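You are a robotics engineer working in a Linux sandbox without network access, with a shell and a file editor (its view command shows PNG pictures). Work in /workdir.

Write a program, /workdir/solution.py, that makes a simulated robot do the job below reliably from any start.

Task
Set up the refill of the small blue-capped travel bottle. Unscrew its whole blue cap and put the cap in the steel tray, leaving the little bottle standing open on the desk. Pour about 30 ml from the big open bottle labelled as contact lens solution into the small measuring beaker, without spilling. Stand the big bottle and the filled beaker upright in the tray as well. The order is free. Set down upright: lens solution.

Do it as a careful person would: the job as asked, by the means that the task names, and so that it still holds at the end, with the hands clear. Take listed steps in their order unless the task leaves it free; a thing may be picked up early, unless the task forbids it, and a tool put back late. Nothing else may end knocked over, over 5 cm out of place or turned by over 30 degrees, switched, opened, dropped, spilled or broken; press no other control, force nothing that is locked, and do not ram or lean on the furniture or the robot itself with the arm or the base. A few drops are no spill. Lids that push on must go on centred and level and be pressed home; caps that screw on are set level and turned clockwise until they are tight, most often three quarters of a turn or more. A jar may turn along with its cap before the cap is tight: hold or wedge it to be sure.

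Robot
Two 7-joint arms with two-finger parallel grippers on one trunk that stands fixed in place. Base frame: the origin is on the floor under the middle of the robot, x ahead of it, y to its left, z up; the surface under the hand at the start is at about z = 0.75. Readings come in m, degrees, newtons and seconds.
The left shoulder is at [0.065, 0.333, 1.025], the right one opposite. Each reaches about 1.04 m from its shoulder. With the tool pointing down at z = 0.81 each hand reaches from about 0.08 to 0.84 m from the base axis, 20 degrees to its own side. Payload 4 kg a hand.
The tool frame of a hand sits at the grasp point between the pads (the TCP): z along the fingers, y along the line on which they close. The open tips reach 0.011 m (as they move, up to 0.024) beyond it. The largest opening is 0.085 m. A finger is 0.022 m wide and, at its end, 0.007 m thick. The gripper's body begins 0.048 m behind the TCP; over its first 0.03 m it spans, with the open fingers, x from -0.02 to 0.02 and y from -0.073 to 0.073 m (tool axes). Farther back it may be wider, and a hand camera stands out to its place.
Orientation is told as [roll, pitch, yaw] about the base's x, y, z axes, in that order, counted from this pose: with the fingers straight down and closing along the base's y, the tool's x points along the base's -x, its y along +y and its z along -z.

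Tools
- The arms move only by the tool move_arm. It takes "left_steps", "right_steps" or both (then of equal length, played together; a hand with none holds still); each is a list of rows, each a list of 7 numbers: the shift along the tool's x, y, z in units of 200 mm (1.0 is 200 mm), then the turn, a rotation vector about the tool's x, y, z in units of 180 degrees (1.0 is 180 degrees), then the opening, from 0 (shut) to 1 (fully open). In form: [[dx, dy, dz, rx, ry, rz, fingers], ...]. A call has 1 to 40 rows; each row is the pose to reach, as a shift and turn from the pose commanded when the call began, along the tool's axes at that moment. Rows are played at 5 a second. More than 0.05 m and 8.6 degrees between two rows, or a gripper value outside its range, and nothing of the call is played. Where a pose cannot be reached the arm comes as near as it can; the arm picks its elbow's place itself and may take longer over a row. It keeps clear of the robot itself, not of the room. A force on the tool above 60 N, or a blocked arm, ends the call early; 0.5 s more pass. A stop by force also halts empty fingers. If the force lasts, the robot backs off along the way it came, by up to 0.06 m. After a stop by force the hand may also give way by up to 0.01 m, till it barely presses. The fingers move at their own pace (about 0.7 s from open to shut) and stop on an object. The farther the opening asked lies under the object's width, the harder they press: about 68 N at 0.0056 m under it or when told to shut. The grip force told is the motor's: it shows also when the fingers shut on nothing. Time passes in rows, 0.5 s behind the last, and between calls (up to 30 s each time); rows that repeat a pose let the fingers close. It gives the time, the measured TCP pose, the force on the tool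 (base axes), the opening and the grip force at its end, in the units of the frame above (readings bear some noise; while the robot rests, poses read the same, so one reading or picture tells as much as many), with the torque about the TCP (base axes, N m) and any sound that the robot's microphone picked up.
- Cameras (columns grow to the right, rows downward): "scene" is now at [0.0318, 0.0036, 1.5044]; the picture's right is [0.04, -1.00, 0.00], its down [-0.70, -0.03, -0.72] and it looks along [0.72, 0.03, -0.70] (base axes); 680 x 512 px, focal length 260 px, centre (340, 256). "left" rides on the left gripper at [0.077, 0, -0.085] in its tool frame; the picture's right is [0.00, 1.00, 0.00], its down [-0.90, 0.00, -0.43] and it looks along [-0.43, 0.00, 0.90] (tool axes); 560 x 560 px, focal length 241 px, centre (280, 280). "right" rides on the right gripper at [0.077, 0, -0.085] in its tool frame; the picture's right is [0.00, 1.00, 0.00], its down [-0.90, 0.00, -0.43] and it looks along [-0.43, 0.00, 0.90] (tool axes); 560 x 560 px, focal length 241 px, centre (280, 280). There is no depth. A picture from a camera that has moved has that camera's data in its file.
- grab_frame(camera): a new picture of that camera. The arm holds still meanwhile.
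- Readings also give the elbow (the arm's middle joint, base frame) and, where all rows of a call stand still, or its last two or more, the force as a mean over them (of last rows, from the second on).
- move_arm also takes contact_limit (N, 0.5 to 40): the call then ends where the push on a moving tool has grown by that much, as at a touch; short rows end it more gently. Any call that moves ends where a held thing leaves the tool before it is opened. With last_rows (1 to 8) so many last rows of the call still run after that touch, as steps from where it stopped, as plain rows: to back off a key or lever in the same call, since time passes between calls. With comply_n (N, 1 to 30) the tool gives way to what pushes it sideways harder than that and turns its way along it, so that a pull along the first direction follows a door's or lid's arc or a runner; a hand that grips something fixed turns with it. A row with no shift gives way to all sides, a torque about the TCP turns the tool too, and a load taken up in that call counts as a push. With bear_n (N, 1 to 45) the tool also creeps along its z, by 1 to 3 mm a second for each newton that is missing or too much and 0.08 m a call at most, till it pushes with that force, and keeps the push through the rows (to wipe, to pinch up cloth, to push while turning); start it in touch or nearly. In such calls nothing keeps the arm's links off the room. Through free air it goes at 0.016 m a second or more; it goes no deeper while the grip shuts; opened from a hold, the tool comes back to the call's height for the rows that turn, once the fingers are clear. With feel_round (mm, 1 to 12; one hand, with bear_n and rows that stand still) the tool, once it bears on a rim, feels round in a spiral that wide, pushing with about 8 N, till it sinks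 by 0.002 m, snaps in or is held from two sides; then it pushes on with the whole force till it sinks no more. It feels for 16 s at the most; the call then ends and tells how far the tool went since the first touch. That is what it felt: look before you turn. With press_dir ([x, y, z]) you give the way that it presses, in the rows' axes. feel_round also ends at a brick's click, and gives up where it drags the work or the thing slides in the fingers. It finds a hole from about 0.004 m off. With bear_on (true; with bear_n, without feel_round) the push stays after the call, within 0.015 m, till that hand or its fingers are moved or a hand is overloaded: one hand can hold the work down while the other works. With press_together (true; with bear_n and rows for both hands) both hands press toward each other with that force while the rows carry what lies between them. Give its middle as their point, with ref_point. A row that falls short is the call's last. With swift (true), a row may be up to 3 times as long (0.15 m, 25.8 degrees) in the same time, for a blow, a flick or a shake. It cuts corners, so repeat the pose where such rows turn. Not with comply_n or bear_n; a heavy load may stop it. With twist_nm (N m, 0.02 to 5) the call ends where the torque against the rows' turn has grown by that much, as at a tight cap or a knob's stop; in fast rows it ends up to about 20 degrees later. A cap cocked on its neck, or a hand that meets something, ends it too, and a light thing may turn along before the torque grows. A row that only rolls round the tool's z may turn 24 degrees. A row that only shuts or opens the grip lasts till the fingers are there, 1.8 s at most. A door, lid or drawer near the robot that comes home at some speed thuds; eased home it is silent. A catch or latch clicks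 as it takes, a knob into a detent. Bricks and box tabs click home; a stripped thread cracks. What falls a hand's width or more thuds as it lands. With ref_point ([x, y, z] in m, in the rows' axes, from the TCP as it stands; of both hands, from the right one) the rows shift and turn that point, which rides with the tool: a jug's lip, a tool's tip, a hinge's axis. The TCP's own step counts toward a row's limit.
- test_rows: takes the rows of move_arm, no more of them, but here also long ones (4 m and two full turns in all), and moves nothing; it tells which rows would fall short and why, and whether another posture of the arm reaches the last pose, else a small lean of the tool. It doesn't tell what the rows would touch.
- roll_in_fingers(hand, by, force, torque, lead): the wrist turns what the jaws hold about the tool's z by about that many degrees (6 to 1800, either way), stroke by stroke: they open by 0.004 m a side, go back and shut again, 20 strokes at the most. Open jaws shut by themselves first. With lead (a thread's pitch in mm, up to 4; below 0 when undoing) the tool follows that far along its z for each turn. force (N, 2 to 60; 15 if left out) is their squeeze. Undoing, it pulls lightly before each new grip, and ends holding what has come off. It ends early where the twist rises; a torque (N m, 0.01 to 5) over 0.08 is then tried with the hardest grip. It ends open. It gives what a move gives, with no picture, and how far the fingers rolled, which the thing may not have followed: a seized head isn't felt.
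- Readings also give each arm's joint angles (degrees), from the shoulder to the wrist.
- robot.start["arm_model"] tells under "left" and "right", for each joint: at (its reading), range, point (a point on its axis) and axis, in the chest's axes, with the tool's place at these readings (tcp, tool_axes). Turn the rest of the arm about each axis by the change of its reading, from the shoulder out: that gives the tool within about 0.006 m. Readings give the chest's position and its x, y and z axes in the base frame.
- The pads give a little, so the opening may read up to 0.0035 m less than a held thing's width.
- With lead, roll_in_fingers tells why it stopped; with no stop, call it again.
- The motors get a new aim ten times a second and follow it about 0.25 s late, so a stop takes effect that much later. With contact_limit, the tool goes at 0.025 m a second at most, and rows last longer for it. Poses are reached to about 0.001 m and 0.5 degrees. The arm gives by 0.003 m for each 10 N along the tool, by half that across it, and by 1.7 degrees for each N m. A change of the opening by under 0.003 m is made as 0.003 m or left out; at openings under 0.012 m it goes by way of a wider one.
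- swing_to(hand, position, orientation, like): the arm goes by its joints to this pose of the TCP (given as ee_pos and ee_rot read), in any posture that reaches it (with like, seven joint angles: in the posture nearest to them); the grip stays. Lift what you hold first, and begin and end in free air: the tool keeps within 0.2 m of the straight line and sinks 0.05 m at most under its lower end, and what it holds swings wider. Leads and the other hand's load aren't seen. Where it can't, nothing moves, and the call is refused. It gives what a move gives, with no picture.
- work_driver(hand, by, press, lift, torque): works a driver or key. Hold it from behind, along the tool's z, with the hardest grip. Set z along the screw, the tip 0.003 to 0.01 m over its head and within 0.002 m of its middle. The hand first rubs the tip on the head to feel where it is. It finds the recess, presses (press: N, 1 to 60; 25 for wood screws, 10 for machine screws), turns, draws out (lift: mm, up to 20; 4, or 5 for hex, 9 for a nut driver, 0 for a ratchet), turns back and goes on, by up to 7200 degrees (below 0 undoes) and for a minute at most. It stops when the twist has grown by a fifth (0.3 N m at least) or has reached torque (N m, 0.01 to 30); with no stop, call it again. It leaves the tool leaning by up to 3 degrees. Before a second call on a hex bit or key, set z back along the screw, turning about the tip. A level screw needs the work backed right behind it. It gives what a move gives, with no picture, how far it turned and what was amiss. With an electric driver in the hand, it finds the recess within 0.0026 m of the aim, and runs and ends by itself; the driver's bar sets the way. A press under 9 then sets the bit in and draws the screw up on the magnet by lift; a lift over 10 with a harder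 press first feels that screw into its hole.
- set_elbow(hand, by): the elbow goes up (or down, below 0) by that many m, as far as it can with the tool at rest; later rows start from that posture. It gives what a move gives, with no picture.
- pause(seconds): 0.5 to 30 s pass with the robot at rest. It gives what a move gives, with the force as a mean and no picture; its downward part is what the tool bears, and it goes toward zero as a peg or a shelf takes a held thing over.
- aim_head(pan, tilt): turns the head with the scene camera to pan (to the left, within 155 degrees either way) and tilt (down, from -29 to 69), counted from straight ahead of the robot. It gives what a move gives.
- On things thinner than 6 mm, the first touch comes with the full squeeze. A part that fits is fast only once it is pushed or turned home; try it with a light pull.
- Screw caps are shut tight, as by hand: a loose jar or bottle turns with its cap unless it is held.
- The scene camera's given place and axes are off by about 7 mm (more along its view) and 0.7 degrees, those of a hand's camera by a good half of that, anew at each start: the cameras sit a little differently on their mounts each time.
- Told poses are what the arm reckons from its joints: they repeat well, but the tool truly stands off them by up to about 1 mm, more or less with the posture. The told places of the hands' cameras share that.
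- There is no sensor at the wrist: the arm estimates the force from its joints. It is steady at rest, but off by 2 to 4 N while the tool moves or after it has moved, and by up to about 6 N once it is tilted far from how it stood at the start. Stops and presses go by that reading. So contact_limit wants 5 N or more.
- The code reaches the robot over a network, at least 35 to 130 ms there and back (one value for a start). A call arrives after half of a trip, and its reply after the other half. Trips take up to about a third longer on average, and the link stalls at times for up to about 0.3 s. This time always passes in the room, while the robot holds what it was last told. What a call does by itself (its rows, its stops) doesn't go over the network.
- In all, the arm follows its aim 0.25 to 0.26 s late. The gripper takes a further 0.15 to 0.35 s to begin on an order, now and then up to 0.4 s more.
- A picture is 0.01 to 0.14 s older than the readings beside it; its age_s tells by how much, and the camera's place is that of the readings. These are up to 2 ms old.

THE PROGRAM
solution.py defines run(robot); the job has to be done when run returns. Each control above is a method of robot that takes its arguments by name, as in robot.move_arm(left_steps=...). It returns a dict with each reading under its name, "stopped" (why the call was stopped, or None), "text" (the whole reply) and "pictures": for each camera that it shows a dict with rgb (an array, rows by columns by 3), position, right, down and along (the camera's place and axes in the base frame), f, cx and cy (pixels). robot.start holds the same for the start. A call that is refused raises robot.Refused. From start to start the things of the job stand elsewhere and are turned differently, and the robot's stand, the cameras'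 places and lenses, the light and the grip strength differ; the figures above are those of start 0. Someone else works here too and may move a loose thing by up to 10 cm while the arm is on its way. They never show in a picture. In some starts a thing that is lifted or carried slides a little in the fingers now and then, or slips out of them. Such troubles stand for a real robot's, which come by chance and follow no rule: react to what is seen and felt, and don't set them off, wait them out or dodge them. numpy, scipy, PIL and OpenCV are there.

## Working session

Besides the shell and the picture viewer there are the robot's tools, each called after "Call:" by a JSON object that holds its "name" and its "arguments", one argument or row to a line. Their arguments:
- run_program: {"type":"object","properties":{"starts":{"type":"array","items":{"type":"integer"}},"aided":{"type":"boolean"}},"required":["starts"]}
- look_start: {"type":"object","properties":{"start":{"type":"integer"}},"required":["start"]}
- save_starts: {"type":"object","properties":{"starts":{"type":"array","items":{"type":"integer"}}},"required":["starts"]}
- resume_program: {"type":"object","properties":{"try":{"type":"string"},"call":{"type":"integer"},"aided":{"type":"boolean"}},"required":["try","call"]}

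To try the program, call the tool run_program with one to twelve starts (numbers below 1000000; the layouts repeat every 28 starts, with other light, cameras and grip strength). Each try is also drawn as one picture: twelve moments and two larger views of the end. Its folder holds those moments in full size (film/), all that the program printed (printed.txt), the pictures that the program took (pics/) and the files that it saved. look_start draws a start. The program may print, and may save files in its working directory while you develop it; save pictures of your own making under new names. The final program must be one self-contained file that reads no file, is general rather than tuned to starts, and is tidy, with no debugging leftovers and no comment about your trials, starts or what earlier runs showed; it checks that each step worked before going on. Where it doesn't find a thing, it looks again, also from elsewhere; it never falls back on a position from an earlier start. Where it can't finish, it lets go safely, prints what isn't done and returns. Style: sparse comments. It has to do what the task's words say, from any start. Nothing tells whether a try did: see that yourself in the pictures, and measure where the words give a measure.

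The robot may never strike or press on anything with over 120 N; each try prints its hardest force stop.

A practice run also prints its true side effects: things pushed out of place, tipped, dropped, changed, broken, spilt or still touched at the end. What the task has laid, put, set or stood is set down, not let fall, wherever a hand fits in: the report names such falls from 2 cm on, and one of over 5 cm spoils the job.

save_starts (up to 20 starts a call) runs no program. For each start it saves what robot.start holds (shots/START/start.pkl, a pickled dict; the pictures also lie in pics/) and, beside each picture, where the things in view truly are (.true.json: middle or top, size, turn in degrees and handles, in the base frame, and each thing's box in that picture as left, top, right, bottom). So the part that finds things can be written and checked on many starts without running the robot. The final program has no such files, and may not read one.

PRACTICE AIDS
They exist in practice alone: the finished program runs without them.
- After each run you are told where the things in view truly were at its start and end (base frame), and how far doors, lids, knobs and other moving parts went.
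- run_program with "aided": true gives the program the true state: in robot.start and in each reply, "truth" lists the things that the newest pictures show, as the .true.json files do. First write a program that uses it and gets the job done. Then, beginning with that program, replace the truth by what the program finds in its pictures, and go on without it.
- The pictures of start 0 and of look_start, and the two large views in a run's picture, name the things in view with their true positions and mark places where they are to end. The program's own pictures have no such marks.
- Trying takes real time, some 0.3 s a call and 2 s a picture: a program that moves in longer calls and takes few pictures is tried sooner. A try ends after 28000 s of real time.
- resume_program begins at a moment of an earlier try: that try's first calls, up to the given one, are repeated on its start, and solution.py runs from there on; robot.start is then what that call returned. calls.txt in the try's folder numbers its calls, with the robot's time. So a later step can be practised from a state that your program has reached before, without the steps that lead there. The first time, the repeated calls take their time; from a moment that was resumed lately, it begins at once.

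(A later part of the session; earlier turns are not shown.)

```bash
cd /workdir && ls && ls runs && cat build.sh && wc -l src/*.py dev/*.py && cat src/a_core.py
```

```text
__pycache__
build.sh
dev
mont.py
pics
runs
shots
solution.py
src
start0
tab.py
v
003_start0
004_start1
005_start1
006_start1
007_start1
008_start0
009_start0
010_start11
010_start14
010_start2
010_start3
011_start1
011_start10
011_start17
011_start22
011_start3
011_start4
011_start5
011_start7
#!/bin/bash
cd /workdir
if [ "$1" = aided ]; then cat src/a_core.py dev/b_aided.py src/c_plan.py src/d_job.py > solution.py
else cat src/a_core.py src/b_see.py src/c_plan.py src/d_job.py > solution.py; fi
python3 -m py_compile solution.py && wc -l solution.py
  410 src/a_core.py
  204 src/c_plan.py
  235 src/d_job.py
   66 dev/b_aided.py
   75 dev/base0.py
   29 dev/data.py
   21 dev/e1.py
   35 dev/e2.py
   24 dev/e3.py
   27 dev/e4.py
   14 dev/e5.py
   16 dev/explore1.py
   25 dev/k1.py
   67 dev/kin.py
   77 dev/mock.py
   10 dev/pk.py
   17 dev/room.py
    7 dev/truths.py
   17 dev/viz.py
 1376 total
"""Sets up the refill of the travel bottle: cap off, 30 ml into the beaker, all into the tray."""
import itertools
import warnings

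import cv2
import numpy as np
from scipy import ndimage, optimize
from scipy.spatial.transform import Rotation

DESK = 0.75
TRAY_FLOOR = DESK + 0.003
FULL_GAP = 0.085
TRAVEL_HEIGHT = 1.06
UP = np.array([0.0, 0.0, 1.0])
TOOL_DOWN = np.diag([-1.0, 1.0, -1.0])
HAND_CAMERA = np.array([0.077, 0.0, -0.085])
REST = np.array([-26.0, -12.0, 1.0, 116.0, -50.0, 52.0, 76.0])

# Hulls as upright cylinders: (shift along the thing's long side, radius, top).
HULLS = {
    "bottle": [(-0.02, 0.025, 0.172), (0.02, 0.025, 0.172), (0.0, 0.02, 0.184), (0.0, 0.014, 0.212)],
    "beaker": [(0.0, 0.025, 0.062)],
    "travel": [(0.0, 0.014, 0.09)],
    "cap": [(0.0, 0.014, 0.026)],
}


class Trouble(Exception):
    """A step did not work."""


def vec(*values):
    return np.array(values, float)


def heading(az):
    return vec(np.cos(np.radians(az)), np.sin(np.radians(az)), 0.0)


def bearing(v):
    return float(np.degrees(np.arctan2(v[1], v[0])))


def wrap(angle, period=360.0):
    return (angle + period / 2) % period - period / 2


def turn(axis, degrees):
    return Rotation.from_rotvec(np.asarray(axis, float) * np.radians(degrees)).as_matrix()


def aim(az, dip):
    """Tool axes for fingers that point along az and dip under the level, with the camera on top."""
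    c, s, h = np.cos(np.radians(dip)), np.sin(np.radians(dip)), heading(az)
    return np.column_stack([h * s + UP * c, vec(h[1], -h[0], 0.0), h * c - UP * s])


def backed(pose, back=0.0, up=0.0):
    return pose[0] - pose[1][:, 2] * back + UP * up, pose[1]


def raised(pose, height=TRAVEL_HEIGHT):
    return backed(pose, up=max(0.0, height - pose[0][2]))


class Thing:
    """An upright thing: the middle of its foot and the bearing of its long side."""

    def __init__(self, kind, foot, yaw=0.0):
        self.kind, self.foot, self.yaw = kind, np.array(foot, float), float(yaw)

    def cylinders(self):
        return [(*(self.foot + heading(self.yaw) * shift)[:2], radius, self.foot[2] + top)
                for shift, radius, top in HULLS[self.kind]]

    def balls(self):
        out = []
        for shift, radius, top in HULLS[self.kind]:
            low = radius if shift or len(HULLS[self.kind]) == 1 else top - radius
            for z in np.linspace(low, top - radius, 1 + int(np.ceil(abs(top - radius - low) / 0.035))):
                out.append((*(self.foot + heading(self.yaw) * shift + UP * z), radius))
        return np.array(out)


def hand_balls(gap):
    """Balls (x, y, z, radius) round fingers, gripper, cameras and wrist, in the tool frame."""
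    half = gap / 2
    paired = [(0.005, half + 0.004, 0.01, 0.007), (-0.005, half + 0.004, 0.01, 0.007),
              (0, half + 0.006, -0.01, 0.012), (0, half + 0.011, -0.035, 0.016),
              (0, 0.04 + 0.24 * gap, -0.05, 0.013), (0, 0.046 + 0.1 * gap, -0.078, 0.017),
              (0, 0.02, -0.078, 0.024), (0.058, 0.022, -0.16, 0.028)]
    middle = [(0.082, 0, -0.097, 0.022), (0, 0, -0.115, 0.04), (0, 0, -0.16, 0.047),
              (0, 0, -0.21, 0.048), (0, 0, -0.26, 0.05), (0, 0, -0.31, 0.075)]
    return np.array(paired + [(x, -y, z, r) for x, y, z, r in paired] + middle)


def placed(balls, p, R):
    """Balls given in the tool frame, for a batch of tool poses."""
    centres = p[:, None] + balls[..., :3] @ R.transpose(0, 2, 1)
    return np.concatenate([centres, np.broadcast_to(balls[..., 3:], centres.shape[:2] + (1,))], 2)


def in_tool(balls, pose):
    return np.column_stack([(balls[:, :3] - pose[0]) @ pose[1], balls[:, 3]])


class Chain:
    """Kinematics of one arm, for batches of joint angles in degrees."""

    def __init__(self, model, chest):
        self.at = np.array(model["at"])
        self.low, self.high = np.array(model["range"]).T
        self.point = np.array(model["point"]) + chest
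        self.axis = np.array(model["axis"]) / np.linalg.norm(model["axis"], axis=1)[:, None]
        self.tcp = np.array(model["tcp"]) + chest
        self.tool = Rotation.from_matrix(np.array(model["tool_axes"]).T).as_matrix()
        self.cross = np.cross(np.eye(3), self.axis[:, None])
        tcp, self.upright, points, axes = (v[0] for v in self.forward(np.zeros((1, 7))))
        self.signs = np.sign(axes.sum(1))
        self.shoulder = points[1]
        self.upper, self.fore, self.wrist = np.diff([points[1, 2], points[3, 2], points[5, 2], tcp[2]])

    def forward(self, Q):
        a = np.radians(Q - self.at)[..., None, None]
        turns = np.eye(3) + np.sin(a) * self.cross + (1 - np.cos(a)) * (self.cross @ self.cross)
        R, t, points, axes = np.tile(np.eye(3), (len(Q), 1, 1)), np.zeros((len(Q), 3)), [], []
        for i in range(7):
            points.append(R @ self.point[i] + t)
            axes.append(R @ self.axis[i])
            R = R @ turns[:, i]
            t = points[-1] - R @ self.point[i]
        return R @ self.tcp + t, R @ self.tool, np.stack(points, 1), np.stack(axes, 1)

    def follow(self, Q, p, R, rounds=2):
        """The least joint motion to a nearby pose, as the arm makes it; also the error left."""
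        for k in range(rounds + 1):
            now, axes_now, points, axes = self.forward(Q)
            E = R @ axes_now.transpose(0, 2, 1)
            miss = np.concatenate([p - now, (E[:, [2, 0, 1], [1, 2, 0]] - E[:, [1, 2, 0], [2, 0, 1]]) / 2], 1)
            if k == rounds:
                return Q, np.linalg.norm(miss * [1, 1, 1, 0.2, 0.2, 0.2], axis=1)
            J = np.concatenate([np.cross(axes, now[:, None] - points), axes], 2)
            Q = Q + np.degrees(J @ np.linalg.solve(J.transpose(0, 2, 1) @ J + 1e-4 * np.eye(6), miss[..., None]))[..., 0]

    def postures(self, p, R):
        """Joint angles that reach each pose, for a fan of elbow places, and the poses' numbers."""
        swivels = np.radians(np.arange(-80, 81, 20))
        index, swivel = np.repeat(np.arange(len(p)), len(swivels)), np.tile(swivels, len(p))[:, None]
        p, R = p[index], R[index]
        reach = p - R[:, :, 2] * self.wrist - self.shoulder
        far = np.linalg.norm(reach, axis=1, keepdims=True)
        line = reach / far
        side = np.cross(UP, line)
        side /= np.linalg.norm(side, axis=1, keepdims=True)
        out = np.cross(line, side) * np.cos(swivel) + side * np.sin(swivel)
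        cos = np.clip((self.upper ** 2 + far ** 2 - self.fore ** 2) / (2 * self.upper * far), -0.999, 0.999)
        upper = line * cos + out * np.sqrt(1 - cos ** 2)
        fold = line * np.sqrt(1 - cos ** 2) - out * cos
        bend = np.arccos(np.clip((far ** 2 - self.upper ** 2 - self.fore ** 2) / (2 * self.upper * self.fore), -1, 1))
        first = Rotation.from_matrix(np.stack([fold, np.cross(upper, fold), upper], 2))
        rest = (first * Rotation.from_rotvec(bend * [0, 1, 0])).inv() * Rotation.from_matrix(R @ self.upright.T)
        with warnings.catch_warnings():
            warnings.simplefilter("ignore")
            Q = np.column_stack([first.as_euler("ZYZ", True), np.degrees(bend), rest.as_euler("ZYZ", True)])
        for joints in (slice(0, 3), slice(4, 7)):
            other = Q.copy()
            other[:, joints] = Q[:, joints] * [1, -1, 1] + [180, 0, 180]
            Q, index, p, R = (np.concatenate(v) for v in ((Q, other), (index, index), (p, p), (R, R)))
        Q = wrap(Q) * self.signs
        keep = (self.slack(Q) > 0) & (np.abs(Q[:, 0]) < 115) & (np.abs(Q[:, 2]) < 135)
        Q, miss = self.follow(Q[keep], p[keep], R[keep], 4)
        good = (miss < 0.001) & (self.slack(Q) > 3)
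        return Q[good], index[keep][good]

    def slack(self, Q):
        return np.minimum(np.minimum(Q - self.low, self.high - Q).min(1), Q[:, 3] - 10)

    def balls(self, Q, gap):
        p, R, points, _ = self.forward(Q)
        links = [(3, 5, 0.7, 0.052), (3, 5, 0.35, 0.055), (3, 5, 0.0, 0.085), (1, 3, 0.7, 0.06), (1, 3, 0.4, 0.06)]
        arm = [np.column_stack([points[:, a] + (points[:, b] - points[:, a]) * t, np.full(len(Q), r)])
               for a, b, t, r in links]
        return np.concatenate([placed(hand_balls(gap), p, R), np.stack(arm, 1)], 1)


class Room:
    """What an arm has to keep clear of: the walls, upright cylinders and the balls of the other arm."""

    def __init__(self, limits, cylinders, other):
        self.limits, self.cylinders, self.other = limits, cylinders, other

    def clearance(self, balls, desk=True):
        x, y, z, r = np.moveaxis(balls.astype(np.float32), -1, 0)
        right, back = self.limits
        room = np.minimum(y - right, back - x)
        room = np.minimum(room, np.maximum(x - 0.16, z - 0.92))
        room = np.minimum(room, np.hypot(x, y) - 0.15)
        if desk:
            room = np.minimum(room, z - DESK + 0.015)
        for cx, cy, radius, top in self.cylinders:
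            near = z - r < top + 0.05
            aside, above = np.hypot(x[near] - cx, y[near] - cy) - radius, z[near] - top
            away = np.where((aside > 0) & (above > 0), np.hypot(aside, above), np.maximum(aside, above))
            room[near] = np.minimum(room[near], away)
        box = [(v.min() - 0.15, v.max() + 0.15) for v in (x, y, z)]
        for *centre, radius in self.other:
            if all(low < c < high for c, (low, high) in zip(centre, box)):
                away = np.sqrt((x - centre[0]) ** 2 + (y - centre[1]) ** 2 + (z - centre[2]) ** 2)
                room = np.minimum(room, away - radius - 0.005)
        return (room - r).min(-1)


class Route:
    """Poses that a hand passes in straight lines, what they cost, and notes for whoever walks them."""

    def __init__(self, poses, cost=0.0, load=None, **notes):
        self.poses, self.cost, self.load = poses, cost, load
        self.__dict__.update(notes)


def crowding(clearance):
    return 6.0 * np.clip(1 - clearance / 0.03, 0, None) ** 2


def straining(slack):
    return 2.0 * np.clip(1 - slack / 20.0, 0, None) ** 2


class Hand:
    """One arm: its readings, its moves and the choice among routes."""

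    def __init__(self, robot, readings, name):
        self.robot, self.readings, self.name = robot, readings, name
        self.chain = Chain(readings["arm_model"][name], np.array(readings["chest position"]))
        self.opening = min(self.gap, FULL_GAP)
        self.held, self.trail = None, []

    @property
    def gap(self):
        return self.readings[self.name + "_finger_gap"]

    @property
    def joints(self):
        return np.array(self.readings[self.name + "_joint angles"])

    @property
    def pose(self):
        axes = Rotation.from_euler("xyz", self.readings[self.name + "_ee_rot"], degrees=True).as_matrix()
        return np.array(self.readings[self.name + "_ee_pos"]), axes @ TOOL_DOWN

    def balls(self):
        balls = self.chain.balls(self.joints[None], self.gap)[0]
        if self.held is None:
            return balls
        p, R = self.pose
        return np.concatenate([balls, placed(self.held, p[None], R[None])[0]])

    def play(self, steps, **options):
        """Plays (shift, rotation vector) steps in the tool's axes; returns why it stopped early, or None."""
        rows = [[*map(float, shift / 0.2), *map(float, spin / np.pi), self.opening / FULL_GAP] for shift, spin in steps]
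        self.readings.update(self.robot.move_arm(**{self.name + "_steps": rows}, **options))
        return self.readings["stopped"]

    def move(self, poses, stride=0.03, twist=6.0, hold=0, **options):
        """Goes through the poses in straight lines; returns why it stopped early, or None."""
        rows, (p, R) = [], self.pose
        for goal, axes in poses:
            spin = Rotation.from_matrix(R.T @ axes).as_rotvec()
            n = int(max(np.linalg.norm(goal - p) / stride, np.degrees(np.linalg.norm(spin)) / twist)) + 1
            rows += [(p + (goal - p) * k / n, R @ Rotation.from_rotvec(spin * k / n).as_matrix()) for k in range(1, n + 1)]
            p, R = goal, axes
        rows += [rows[-1]] * hold
        p, R = self.pose
        while rows:
            steps = [(R.T @ (goal - p), Rotation.from_matrix(R.T @ axes).as_rotvec()) for goal, axes in rows[:40]]
            steps = list(itertools.takewhile(lambda step: np.linalg.norm(step[1]) < 2.8, steps))
            if self.play(steps, **options):
                return self.readings["stopped"]
            (p, R), rows = rows[len(steps) - 1], rows[len(steps):]
        return None

    def nudge(self, before, after, rows=1, hold=0):
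        """Makes the move that lies between two poses, from wherever the tool was last told to be."""
        p, R = before
        shift, spin = R.T @ (after[0] - p), Rotation.from_matrix(R.T @ after[1]).as_rotvec()
        if self.play([(shift * t, spin * t) for t in np.minimum(np.arange(1, rows + hold + 1) / rows, 1)]):
            raise Trouble(f"the {self.name} hand was stopped: {self.readings['stopped']}")

    def go(self, poses, **options):
        """Like move, but a stop or a missed goal is a trouble."""
        stopped = self.move(poses, **options)
        if not stopped and self.misses(poses[-1]) > 0.0015:
            stopped = self.move(poses[-1:], hold=1)
        if stopped or self.misses(poses[-1]) > 0.008:
            raise Trouble(f"the {self.name} hand did not get there ({stopped or 'out of reach'})")
        self.trail += poses

    def misses(self, pose):
        p, R = self.pose
        return max(np.linalg.norm(p - pose[0]), 0.1 * Rotation.from_matrix(R.T @ pose[1]).magnitude())

    def fingers(self, opening):
        self.opening = min(max(opening, 0.0), FULL_GAP)
        self.play([(np.zeros(3), np.zeros(3))] * 2)

    def swing(self, goal):
        """Goes along the straight line in joint space, in parts short enough to stay on it."""
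        start = self.joints
        parts = int(np.ceil((np.abs(goal - start) * [1, 1, 1, 1, 0.8, 0.8, 0.4]).max() / 50 + 1e-6))
        for k in range(1, parts + 1):
            joints = start + (goal - start) * k / parts
            p, R, _, _ = self.chain.forward(joints[None])
            with warnings.catch_warnings():
                warnings.simplefilter("ignore")
                angles = Rotation.from_matrix(R[0] @ TOOL_DOWN).as_euler("xyz", degrees=True)
            try:
                self.readings.update(self.robot.swing_to(hand=self.name, position=p[0].tolist(),
                                                         orientation=angles.tolist(), like=joints.tolist()))
            except self.robot.Refused as refusal:
                if k == parts:
                    raise Trouble(f"the {self.name} arm could not swing: {refusal}")
                continue
            if self.readings["stopped"]:
                raise Trouble(f"the {self.name} arm was stopped: {self.readings['stopped']}")

    def swing_clearance(self, start, goals, room):
        steps = np.linspace(0.08, 1, 13)
        return np.min([room.clearance(self.chain.balls(start + (goals - start) * t, FULL_GAP)) for t in steps], 0)

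    def reach(self, goal, room):
        """Swings to these joint angles, by a detour where the straight line is not clear."""
        start = self.joints
        if np.abs(goal - start).max() < 2:
            return
        detours = np.random.default_rng(0).normal(size=(400, 7)) * np.linspace(0, 45, 400)[:, None]
        vias = np.clip((start + goal) / 2 + detours, self.chain.low + 8, self.chain.high - 8)
        clear = np.minimum(self.swing_clearance(start, vias, room), self.swing_clearance(goal, vias, room))
        ends = room.clearance(self.chain.balls(np.array([start, goal]), FULL_GAP)).min()
        best = np.argmin(np.abs(detours).max(1) / 30 + 100 * np.clip(min(ends, 0.04) - clear, 0, None))
        if clear[best] < min(ends - 0.005, 0.005):
            raise Trouble(f"there is no free way for the {self.name} arm")
        for joints in [vias[best]] * bool(best) + [goal]:
            self.swing(joints)

    def rank(self, routes, legs, start=None):
        """The routes that can be walked, the best first, each with the joint angles along it.

        legs gives (room, finger gap, loaded) for the way to each pose. Without start, the posture at the
        first pose is chosen too.
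        """
        p = np.array([[pose[0] for pose in route.poses] for route in routes])
        R = np.array([[pose[1] for pose in route.poses] for route in routes])
        loads = np.array([route.load for route in routes]) if routes[0].load is not None else None
        if start is None:
            Q, which = self.chain.postures(p[:, 0], R[:, 0])
        else:
            Q, which = np.tile(start, (len(routes), 1)), np.arange(len(routes))
        trail = Q[:, None]
        clear, slack, effort = np.full(len(Q), 1.0), np.full(len(Q), 90.0), np.zeros(len(Q))
        for leg, (room, gap, loaded) in enumerate(legs):
            before = max(leg - 1, 0)
            spins = Rotation.from_matrix(R[:, before].transpose(0, 2, 1) @ R[:, leg]).as_rotvec()
            shifts = p[:, leg] - p[:, before]
            n = int(max(np.linalg.norm(shifts, axis=1).max() / 0.04, np.linalg.norm(spins, axis=1).max() / 0.2)) + 1
            for t in np.arange(1, n + 1) / n:
                if not len(Q):
                    return []
                at = (p[:, before] + shifts * t)[which]
                axes = (R[:, before] @ Rotation.from_rotvec(spins * t).as_matrix())[which]
                new, miss = self.chain.follow(Q, at, axes)
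                jump = np.abs(new - Q).max(1)
                clear = np.minimum(clear, room.clearance(self.chain.balls(new, gap)))
                if loaded:
                    clear = np.minimum(clear, room.clearance(placed(loads[which], at, axes), desk=False))
                slack = np.minimum(slack, self.chain.slack(new))
                effort += jump / 400 + np.clip(jump - 15, 0, None) / 10
                alive = (miss < 0.003) & (clear > 0.002) & (slack > 3) & (jump < 35)
                Q, which, trail, clear, slack, effort = (v[alive] for v in (new, which, trail, clear, slack, effort))
            trail = np.concatenate([trail, Q[:, None]], 1)
        cost = np.array([route.cost for route in routes])[which] + crowding(clear) + straining(slack) + effort
        if start is None:
            cost += np.abs(trail[:, 0] - self.joints).max(1) / 400
        return [Route(**{**routes[which[k]].__dict__, "cost": cost[k], "joints": trail[k, 1:], "clear": clear[k],
                         "hand": self}) for k in np.argsort(cost)[:300]]

    def choose(self, routes, legs, swing_room=None):
        """The cheapest route, or None. With swing_room the arm may first swing to any posture."""
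        bound = np.zeros(len(routes))
        for leg, (room, gap, _) in enumerate(legs):
            poses = np.array([np.append(route.poses[leg][0], route.poses[leg][1]) for route in routes])
            _, first, inverse = np.unique(poses.round(4), axis=0, return_index=True, return_inverse=True)
            Q, which = self.chain.postures(poses[first, :3], poses[first, 3:].reshape(-1, 3, 3))
            least = np.full(len(first), np.inf)
            if len(Q):
                clear = room.clearance(self.chain.balls(Q, gap))
                np.minimum.at(least, which, np.where(clear > 0, crowding(clear) + straining(self.chain.slack(Q)), np.inf))
            bound = np.maximum(bound, least[inverse.ravel()])
        bound += [route.cost for route in routes]
        order, best = [k for k in np.argsort(bound, kind="stable") if np.isfinite(bound[k])], None
        for at in range(0, min(len(order), 1500), 50):
            if best and best.cost < bound[order[at]] + 1.5 + at / 150:
                break
            ranked = self.rank([routes[k] for k in order[at:at + 50]], legs, None if swing_room else self.joints)
            if ranked and swing_room:
                clear = self.swing_clearance(self.joints, np.array([route.joints[0] for route in ranked]), swing_room)
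                for route, room_left in zip(ranked, clear):
                    route.cost += crowding(room_left - 0.01)
                ranked = [route for route, room_left in zip(ranked, clear) if room_left > 0.01]
            best = min(ranked + [best] * bool(best), key=lambda route: route.cost, default=None)
        return best
```

```bash
cd /workdir && cat src/c_plan.py
```

```text
# How each thing is gripped: height of the grip, how far short of its axis, opening on the way in, width.
GRIPS = {
    "neck": (0.206, 0.0, 0.06, 0.027),
    "body": (0.145, 0.008, FULL_GAP, 0.043),
    "beaker": (0.049, 0.002, 0.076, 0.049),
    "travel": (0.036, 0.008, 0.06, 0.028),
    "cap": (0.026, 0.0, 0.05, 0.025),
}
CAP_GRIP, STROKE, PITCH = 0.087, 60, 0.003
MOUTH, MOUTH_RADIUS = 0.212, 0.011


def grip_pose(grip, foot, az, dip):
    height, short = GRIPS[grip][:2]
    return foot + UP * height - heading(az) * short, aim(az, dip)


def carried(pose, foot, goal, spin):
    """The tool pose after the thing that it holds has gone from foot to goal and turned by spin."""
    return goal + spin @ (pose[0] - foot), spin @ pose[1]


def unscrewing_poses(foot, axes):
    top = foot - axes[:, 2] * CAP_GRIP
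    first, last = axes @ turn(UP, STROKE / 2), axes @ turn(UP, -STROKE / 2)
    return [raised(backed((top, first), 0.1)), backed((top, first), 0.1), (top, first), (top, last), backed((top, last), 0.06)]


class Planner:
    def __init__(self, robot):
        self.robot, self.readings = robot, dict(robot.start)
        self.left, self.right = (Hand(robot, self.readings, name) for name in ("left", "right"))
        self.scene = Scene(robot, self.readings)
        self.things = self.scene.things

    def other(self, hand):
        return self.right if hand is self.left else self.left

    def room(self, hand, without=(), other=None):
        cylinders = [c for kind, thing in self.things.items() if kind not in without for c in thing.cylinders()]
        return Room(self.scene.limits, cylinders + self.scene.clutter, self.other(hand).balls() if other is None else other)

    def tray_spot(self, ahead, left):
        middle, yaw = self.scene.tray
        return vec(*middle, TRAY_FLOOR) + heading(yaw - 90) * ahead + heading(yaw) * left

    def in_tray(self, kind, margin=0.0):
        middle, yaw = self.scene.tray
        return kind in self.things and all(
            abs((vec(x, y) - middle) @ heading(yaw + angle)[:2]) + radius + margin < half
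            for x, y, radius, _ in self.things[kind].cylinders() for angle, half in ((0, 0.125), (90, 0.075)))

    def approach(self, grip, kind, az, dip):
        grasp = grip_pose(grip, self.things[kind].foot, az, dip)
        return [raised(backed(grasp, 0.12)), backed(grasp, 0.12), backed(grasp, 0.06), grasp]

    def approach_legs(self, hand, grip, kind):
        opening = GRIPS[grip][2]
        return [(self.room(hand), opening, False)] * 2 + [(self.room(hand, [kind]), opening, False)] * 2

    def transfer(self, hand, grip, kind, options):
        """The best way to put a thing elsewhere, of options (az, dip, goal, turn, cost)."""
        thing, routes = self.things[kind], []
        for az, dip, goal, spin, cost in options:
            inward = self.approach(grip, kind, az, dip)
            grasp = inward[-1]
            down = carried(grasp, thing.foot, goal, turn(UP, spin))
            load = in_tool(thing.balls(), grasp)
            for lift in (0.042, 0.08, 0.11):
                poses = inward + [backed(grasp, up=lift), backed(down, up=lift - goal[2] + thing.foot[2]), down,
                                  backed(down, 0.07), raised(backed(down, 0.07))]
                routes.append(Route(poses, cost + (lift - 0.042) * 30, load, grip=grip, kind=kind, az=az, dip=dip,
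                                    goal=goal, spin=spin))
        opening, width = GRIPS[grip][2:]
        room = self.room(hand, [kind])
        legs = self.approach_legs(hand, grip, kind) + [(room, width, True)] * 3 + [(room, opening, False)] * 2
        return hand.choose(routes, legs, self.room(hand))

    def bottle_is_staged(self):
        return self.in_tray("bottle") and abs(wrap(self.things["bottle"].yaw - 90, 180)) < 20

    def plan_bottle(self):
        """By the neck into the tray, with its narrow side to the left hand if that can be done in one go."""
        bottle, plans = self.things["bottle"], []
        for hand in (self.right, self.left):
            radial, options = bearing(bottle.foot - hand.chain.shoulder), []
            for az in radial + np.arange(-60, 61, 15):
                for dip in (15, 28, 42, 58, 75, 90):
                    cost = abs(az - radial) / 80 + (90 - dip) / 120
                    goal = self.tray_spot(0.025, -0.062)
                    for off, half in itertools.product((0, -12, 12), (-180, 0, 180)):
                        spin = wrap(self.scene.tray[1] + off - bottle.yaw, 180) + half
                        if abs(spin) < 150:
                            options.append((az, dip, goal, spin, cost + abs(off) / 20 + abs(spin) / 150))
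                    if not self.in_tray("bottle"):
                        for left, spin in itertools.product((-0.062, 0.0, 0.062), range(-90, 91, 30)):
                            options.append((az, dip, self.tray_spot(0, left), spin, cost + 3.5 + left * 8 + abs(spin) / 150))
            plans.append(self.transfer(hand, "neck", "bottle", options))
        return min(filter(None, plans), key=lambda route: route.cost, default=None)

    def plan_beaker(self):
        beaker, plans = self.things["beaker"], []
        for hand in (self.left, self.right):
            radial = bearing(beaker.foot - hand.chain.shoulder)
            options = [(az, dip, self.tray_spot(-0.02, 0.075), spin, abs(az - radial) / 80 + abs(dip - 55) / 60 + abs(spin) / 150)
                       for az in radial + np.arange(-60, 61, 12) for dip in (22, 32, 43, 55, 70, 85)
                       for spin in range(-90, 91, 30)]
            plans.append(self.transfer(hand, "beaker", "beaker", options))
        return min(filter(None, plans), key=lambda route: route.cost, default=None)

    def plan_cap(self):
        """The left hand brings the travel bottle to where the right hand can turn its cap."""
        travel = self.things["travel"]
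        stations = []
        for ahead, left, up, az, lean in itertools.product((0.0, 0.08, 0.16), (-0.04, 0.04, 0.1, 0.18),
                                                           (0.008, 0.042, 0.09), (-80, -55, -30), (0, 20, 35)):
            if up < 0.02 and (ahead or lean or left > 0.05):
                continue
            foot, spin = self.tray_spot(ahead, left) + UP * up, turn(heading(az + 90), lean)
            stations.append(Route(unscrewing_poses(foot, spin @ aim(az, 90)), ahead * 5 + up * 15 + lean / 20, foot=foot, az=az, lean=lean, spin=spin))
        room = self.room(self.right, ["travel"], other=[])
        stations = self.right.rank(stations, [(room, 0.045, False)] * 5)
        best = {}
        for station in stations:
            best.setdefault((tuple(station.foot), station.az, station.lean), station)
        radial, routes = bearing(travel.foot - self.left.chain.shoulder), []
        for az, dip in itertools.product(radial + np.arange(-48, 49, 12), (19, 24)):
            inward = self.approach("travel", "travel", az, dip)
            grasp = inward[-1]
            for station, lift in itertools.product(best.values(), (0.042, 0.08)):
                level = carried(grasp, travel.foot, station.foot, turn(UP, station.az - az))
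                there = carried(grasp, travel.foot, station.foot, station.spin @ turn(UP, station.az - az))
                poses = inward + [backed(grasp, up=lift), raised(level, grasp[0][2] + lift), there]
                routes.append(Route(poses, station.cost + abs(az - radial) / 80 + abs(dip - 21) / 8 + (lift - 0.042) * 30,
                                    in_tool(travel.balls(), grasp), grip="travel", kind="travel", az=az, dip=dip,
                                    station=station))
        legs = self.approach_legs(self.left, "travel", "travel") + [(self.room(self.left, ["travel"]), 0.028, True)] * 3
        return self.left.choose(routes, legs, self.room(self.left)) if routes else None

    def pouring_pose(self, grasp, toward, spin, tilt):
        """The tool pose that holds the bottle, turned by spin and tilted, with its lip just over the beaker."""
        bottle, beaker = self.things["bottle"], self.things["beaker"]
        axes = turn(heading(toward + 90), tilt) @ turn(UP, spin)
        lip = axes @ UP * MOUTH + turn(heading(toward + 90), tilt) @ heading(toward) * MOUTH_RADIUS
        lowest = 0.045 * np.sin(np.radians(tilt)) - DESK
        height = max(beaker.foot[2] + 0.062 + 0.016, lip[2] + lowest + 2 * DESK + 0.04)
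        foot = vec(*beaker.foot[:2], height) - heading(toward) * 0.008 - lip
        return carried(grasp, bottle.foot, foot, axes)

    def plan_pour(self):
        if not (self.bottle_is_staged() and self.in_tray("beaker")):
            return None
        bottle, beaker, routes = self.things["bottle"], self.things["beaker"], []
        for az in (wrap(bottle.yaw + 90, 180) - 90, wrap(bottle.yaw + 90, 180) + 90):
            for dip in (6, 14, 22):
                inward = self.approach("body", "bottle", az, dip)
                grasp = inward[-1]
                for toward, sideways in itertools.product(range(-180, 180, 12), (-70, -58, -45, 45, 58, 70)):
                    spin = wrap(toward + sideways - az)
                    if abs(spin) > 60:
                        continue
                    beside = beaker.foot - heading(toward) * 0.13
                    upright = carried(grasp, bottle.foot, beside, turn(UP, spin))
                    for lift in (0.04, 0.085):
                        poses = inward + [backed(grasp, up=lift), backed(upright, up=lift)]
                        poses += [self.pouring_pose(grasp, toward, spin, tilt) for tilt in (45, 65, 80, 92, 112)]
                        routes.append(Route(poses, abs(abs(sideways) - 58) / 20 + abs(spin) / 90 + abs(dip - 12) / 12 + (lift - 0.04) * 30,
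                                            in_tool(bottle.balls(), grasp), grip="body", kind="bottle", az=az, dip=dip,
                                            toward=toward, spin=spin, sideways=sideways))
        legs = self.approach_legs(self.left, "body", "bottle") + [(self.room(self.left, ["bottle"]), 0.043, True)] * 4
        legs += [(self.room(self.left, ["bottle", "beaker"]), 0.043, True)] * 3
        return self.left.choose(routes, legs, self.room(self.left))

    def cap_spots(self):
        """Places in the tray that leave room for the big bottle and the beaker, each with a cost."""
        return [(self.tray_spot(ahead, left), cost) for ahead, left, cost in (
            (-0.043, -0.05, 0.0), (-0.043, -0.09, 0.1), (-0.043, -0.01, 0.3), (0.043, 0.05, 0.2), (0.043, 0.09, 0.2),
            (0.0, 0.015, 1.0), (0.04, -0.09, 4.0), (-0.04, 0.09, 4.0))]

    def plan_loose_cap(self):
        if "cap" not in self.things:
            return None
        plans = []
        for hand in (self.left, self.right):
            options = [(az, dip, goal, spin, cost + (90 - dip) / 20 + abs(spin) / 150)
                       for az in range(-90, 91, 30) for dip in (55, 70, 90) for goal, cost in self.cap_spots()
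                       for spin in (-60, 0, 60)]
            plans.append(self.transfer(hand, "cap", "cap", options))
        return min(filter(None, plans), key=lambda route: route.cost, default=None)

    def plan_cap_down(self):
        """From where the right hand holds the cap to a free spot of the tray."""
        now, routes = self.right.pose, []
        leans = [(0, 0), (12, 90), (12, 135), (22, 90), (22, 135)]
        for (goal, cost), az, (lean, about), lift in itertools.product(self.cap_spots(), range(-180, 180, 20), leans,
                                                                       (0.0, 0.1, 0.17)):
            down = goal + UP * 0.022, turn(heading(about), -lean) @ aim(az, 90)
            height = now[0][2] + lift
            poses = [now, raised(now, height), raised(down, height), down, raised(down)]
            routes.append(Route(poses, cost + lean / 8 + lift * 10, self.right.held, goal=goal))
        room = self.room(self.right, ["cap"])
        return self.right.choose(routes, [(room, 0.025, True)] * 4 + [(room, 0.04, False)])
```

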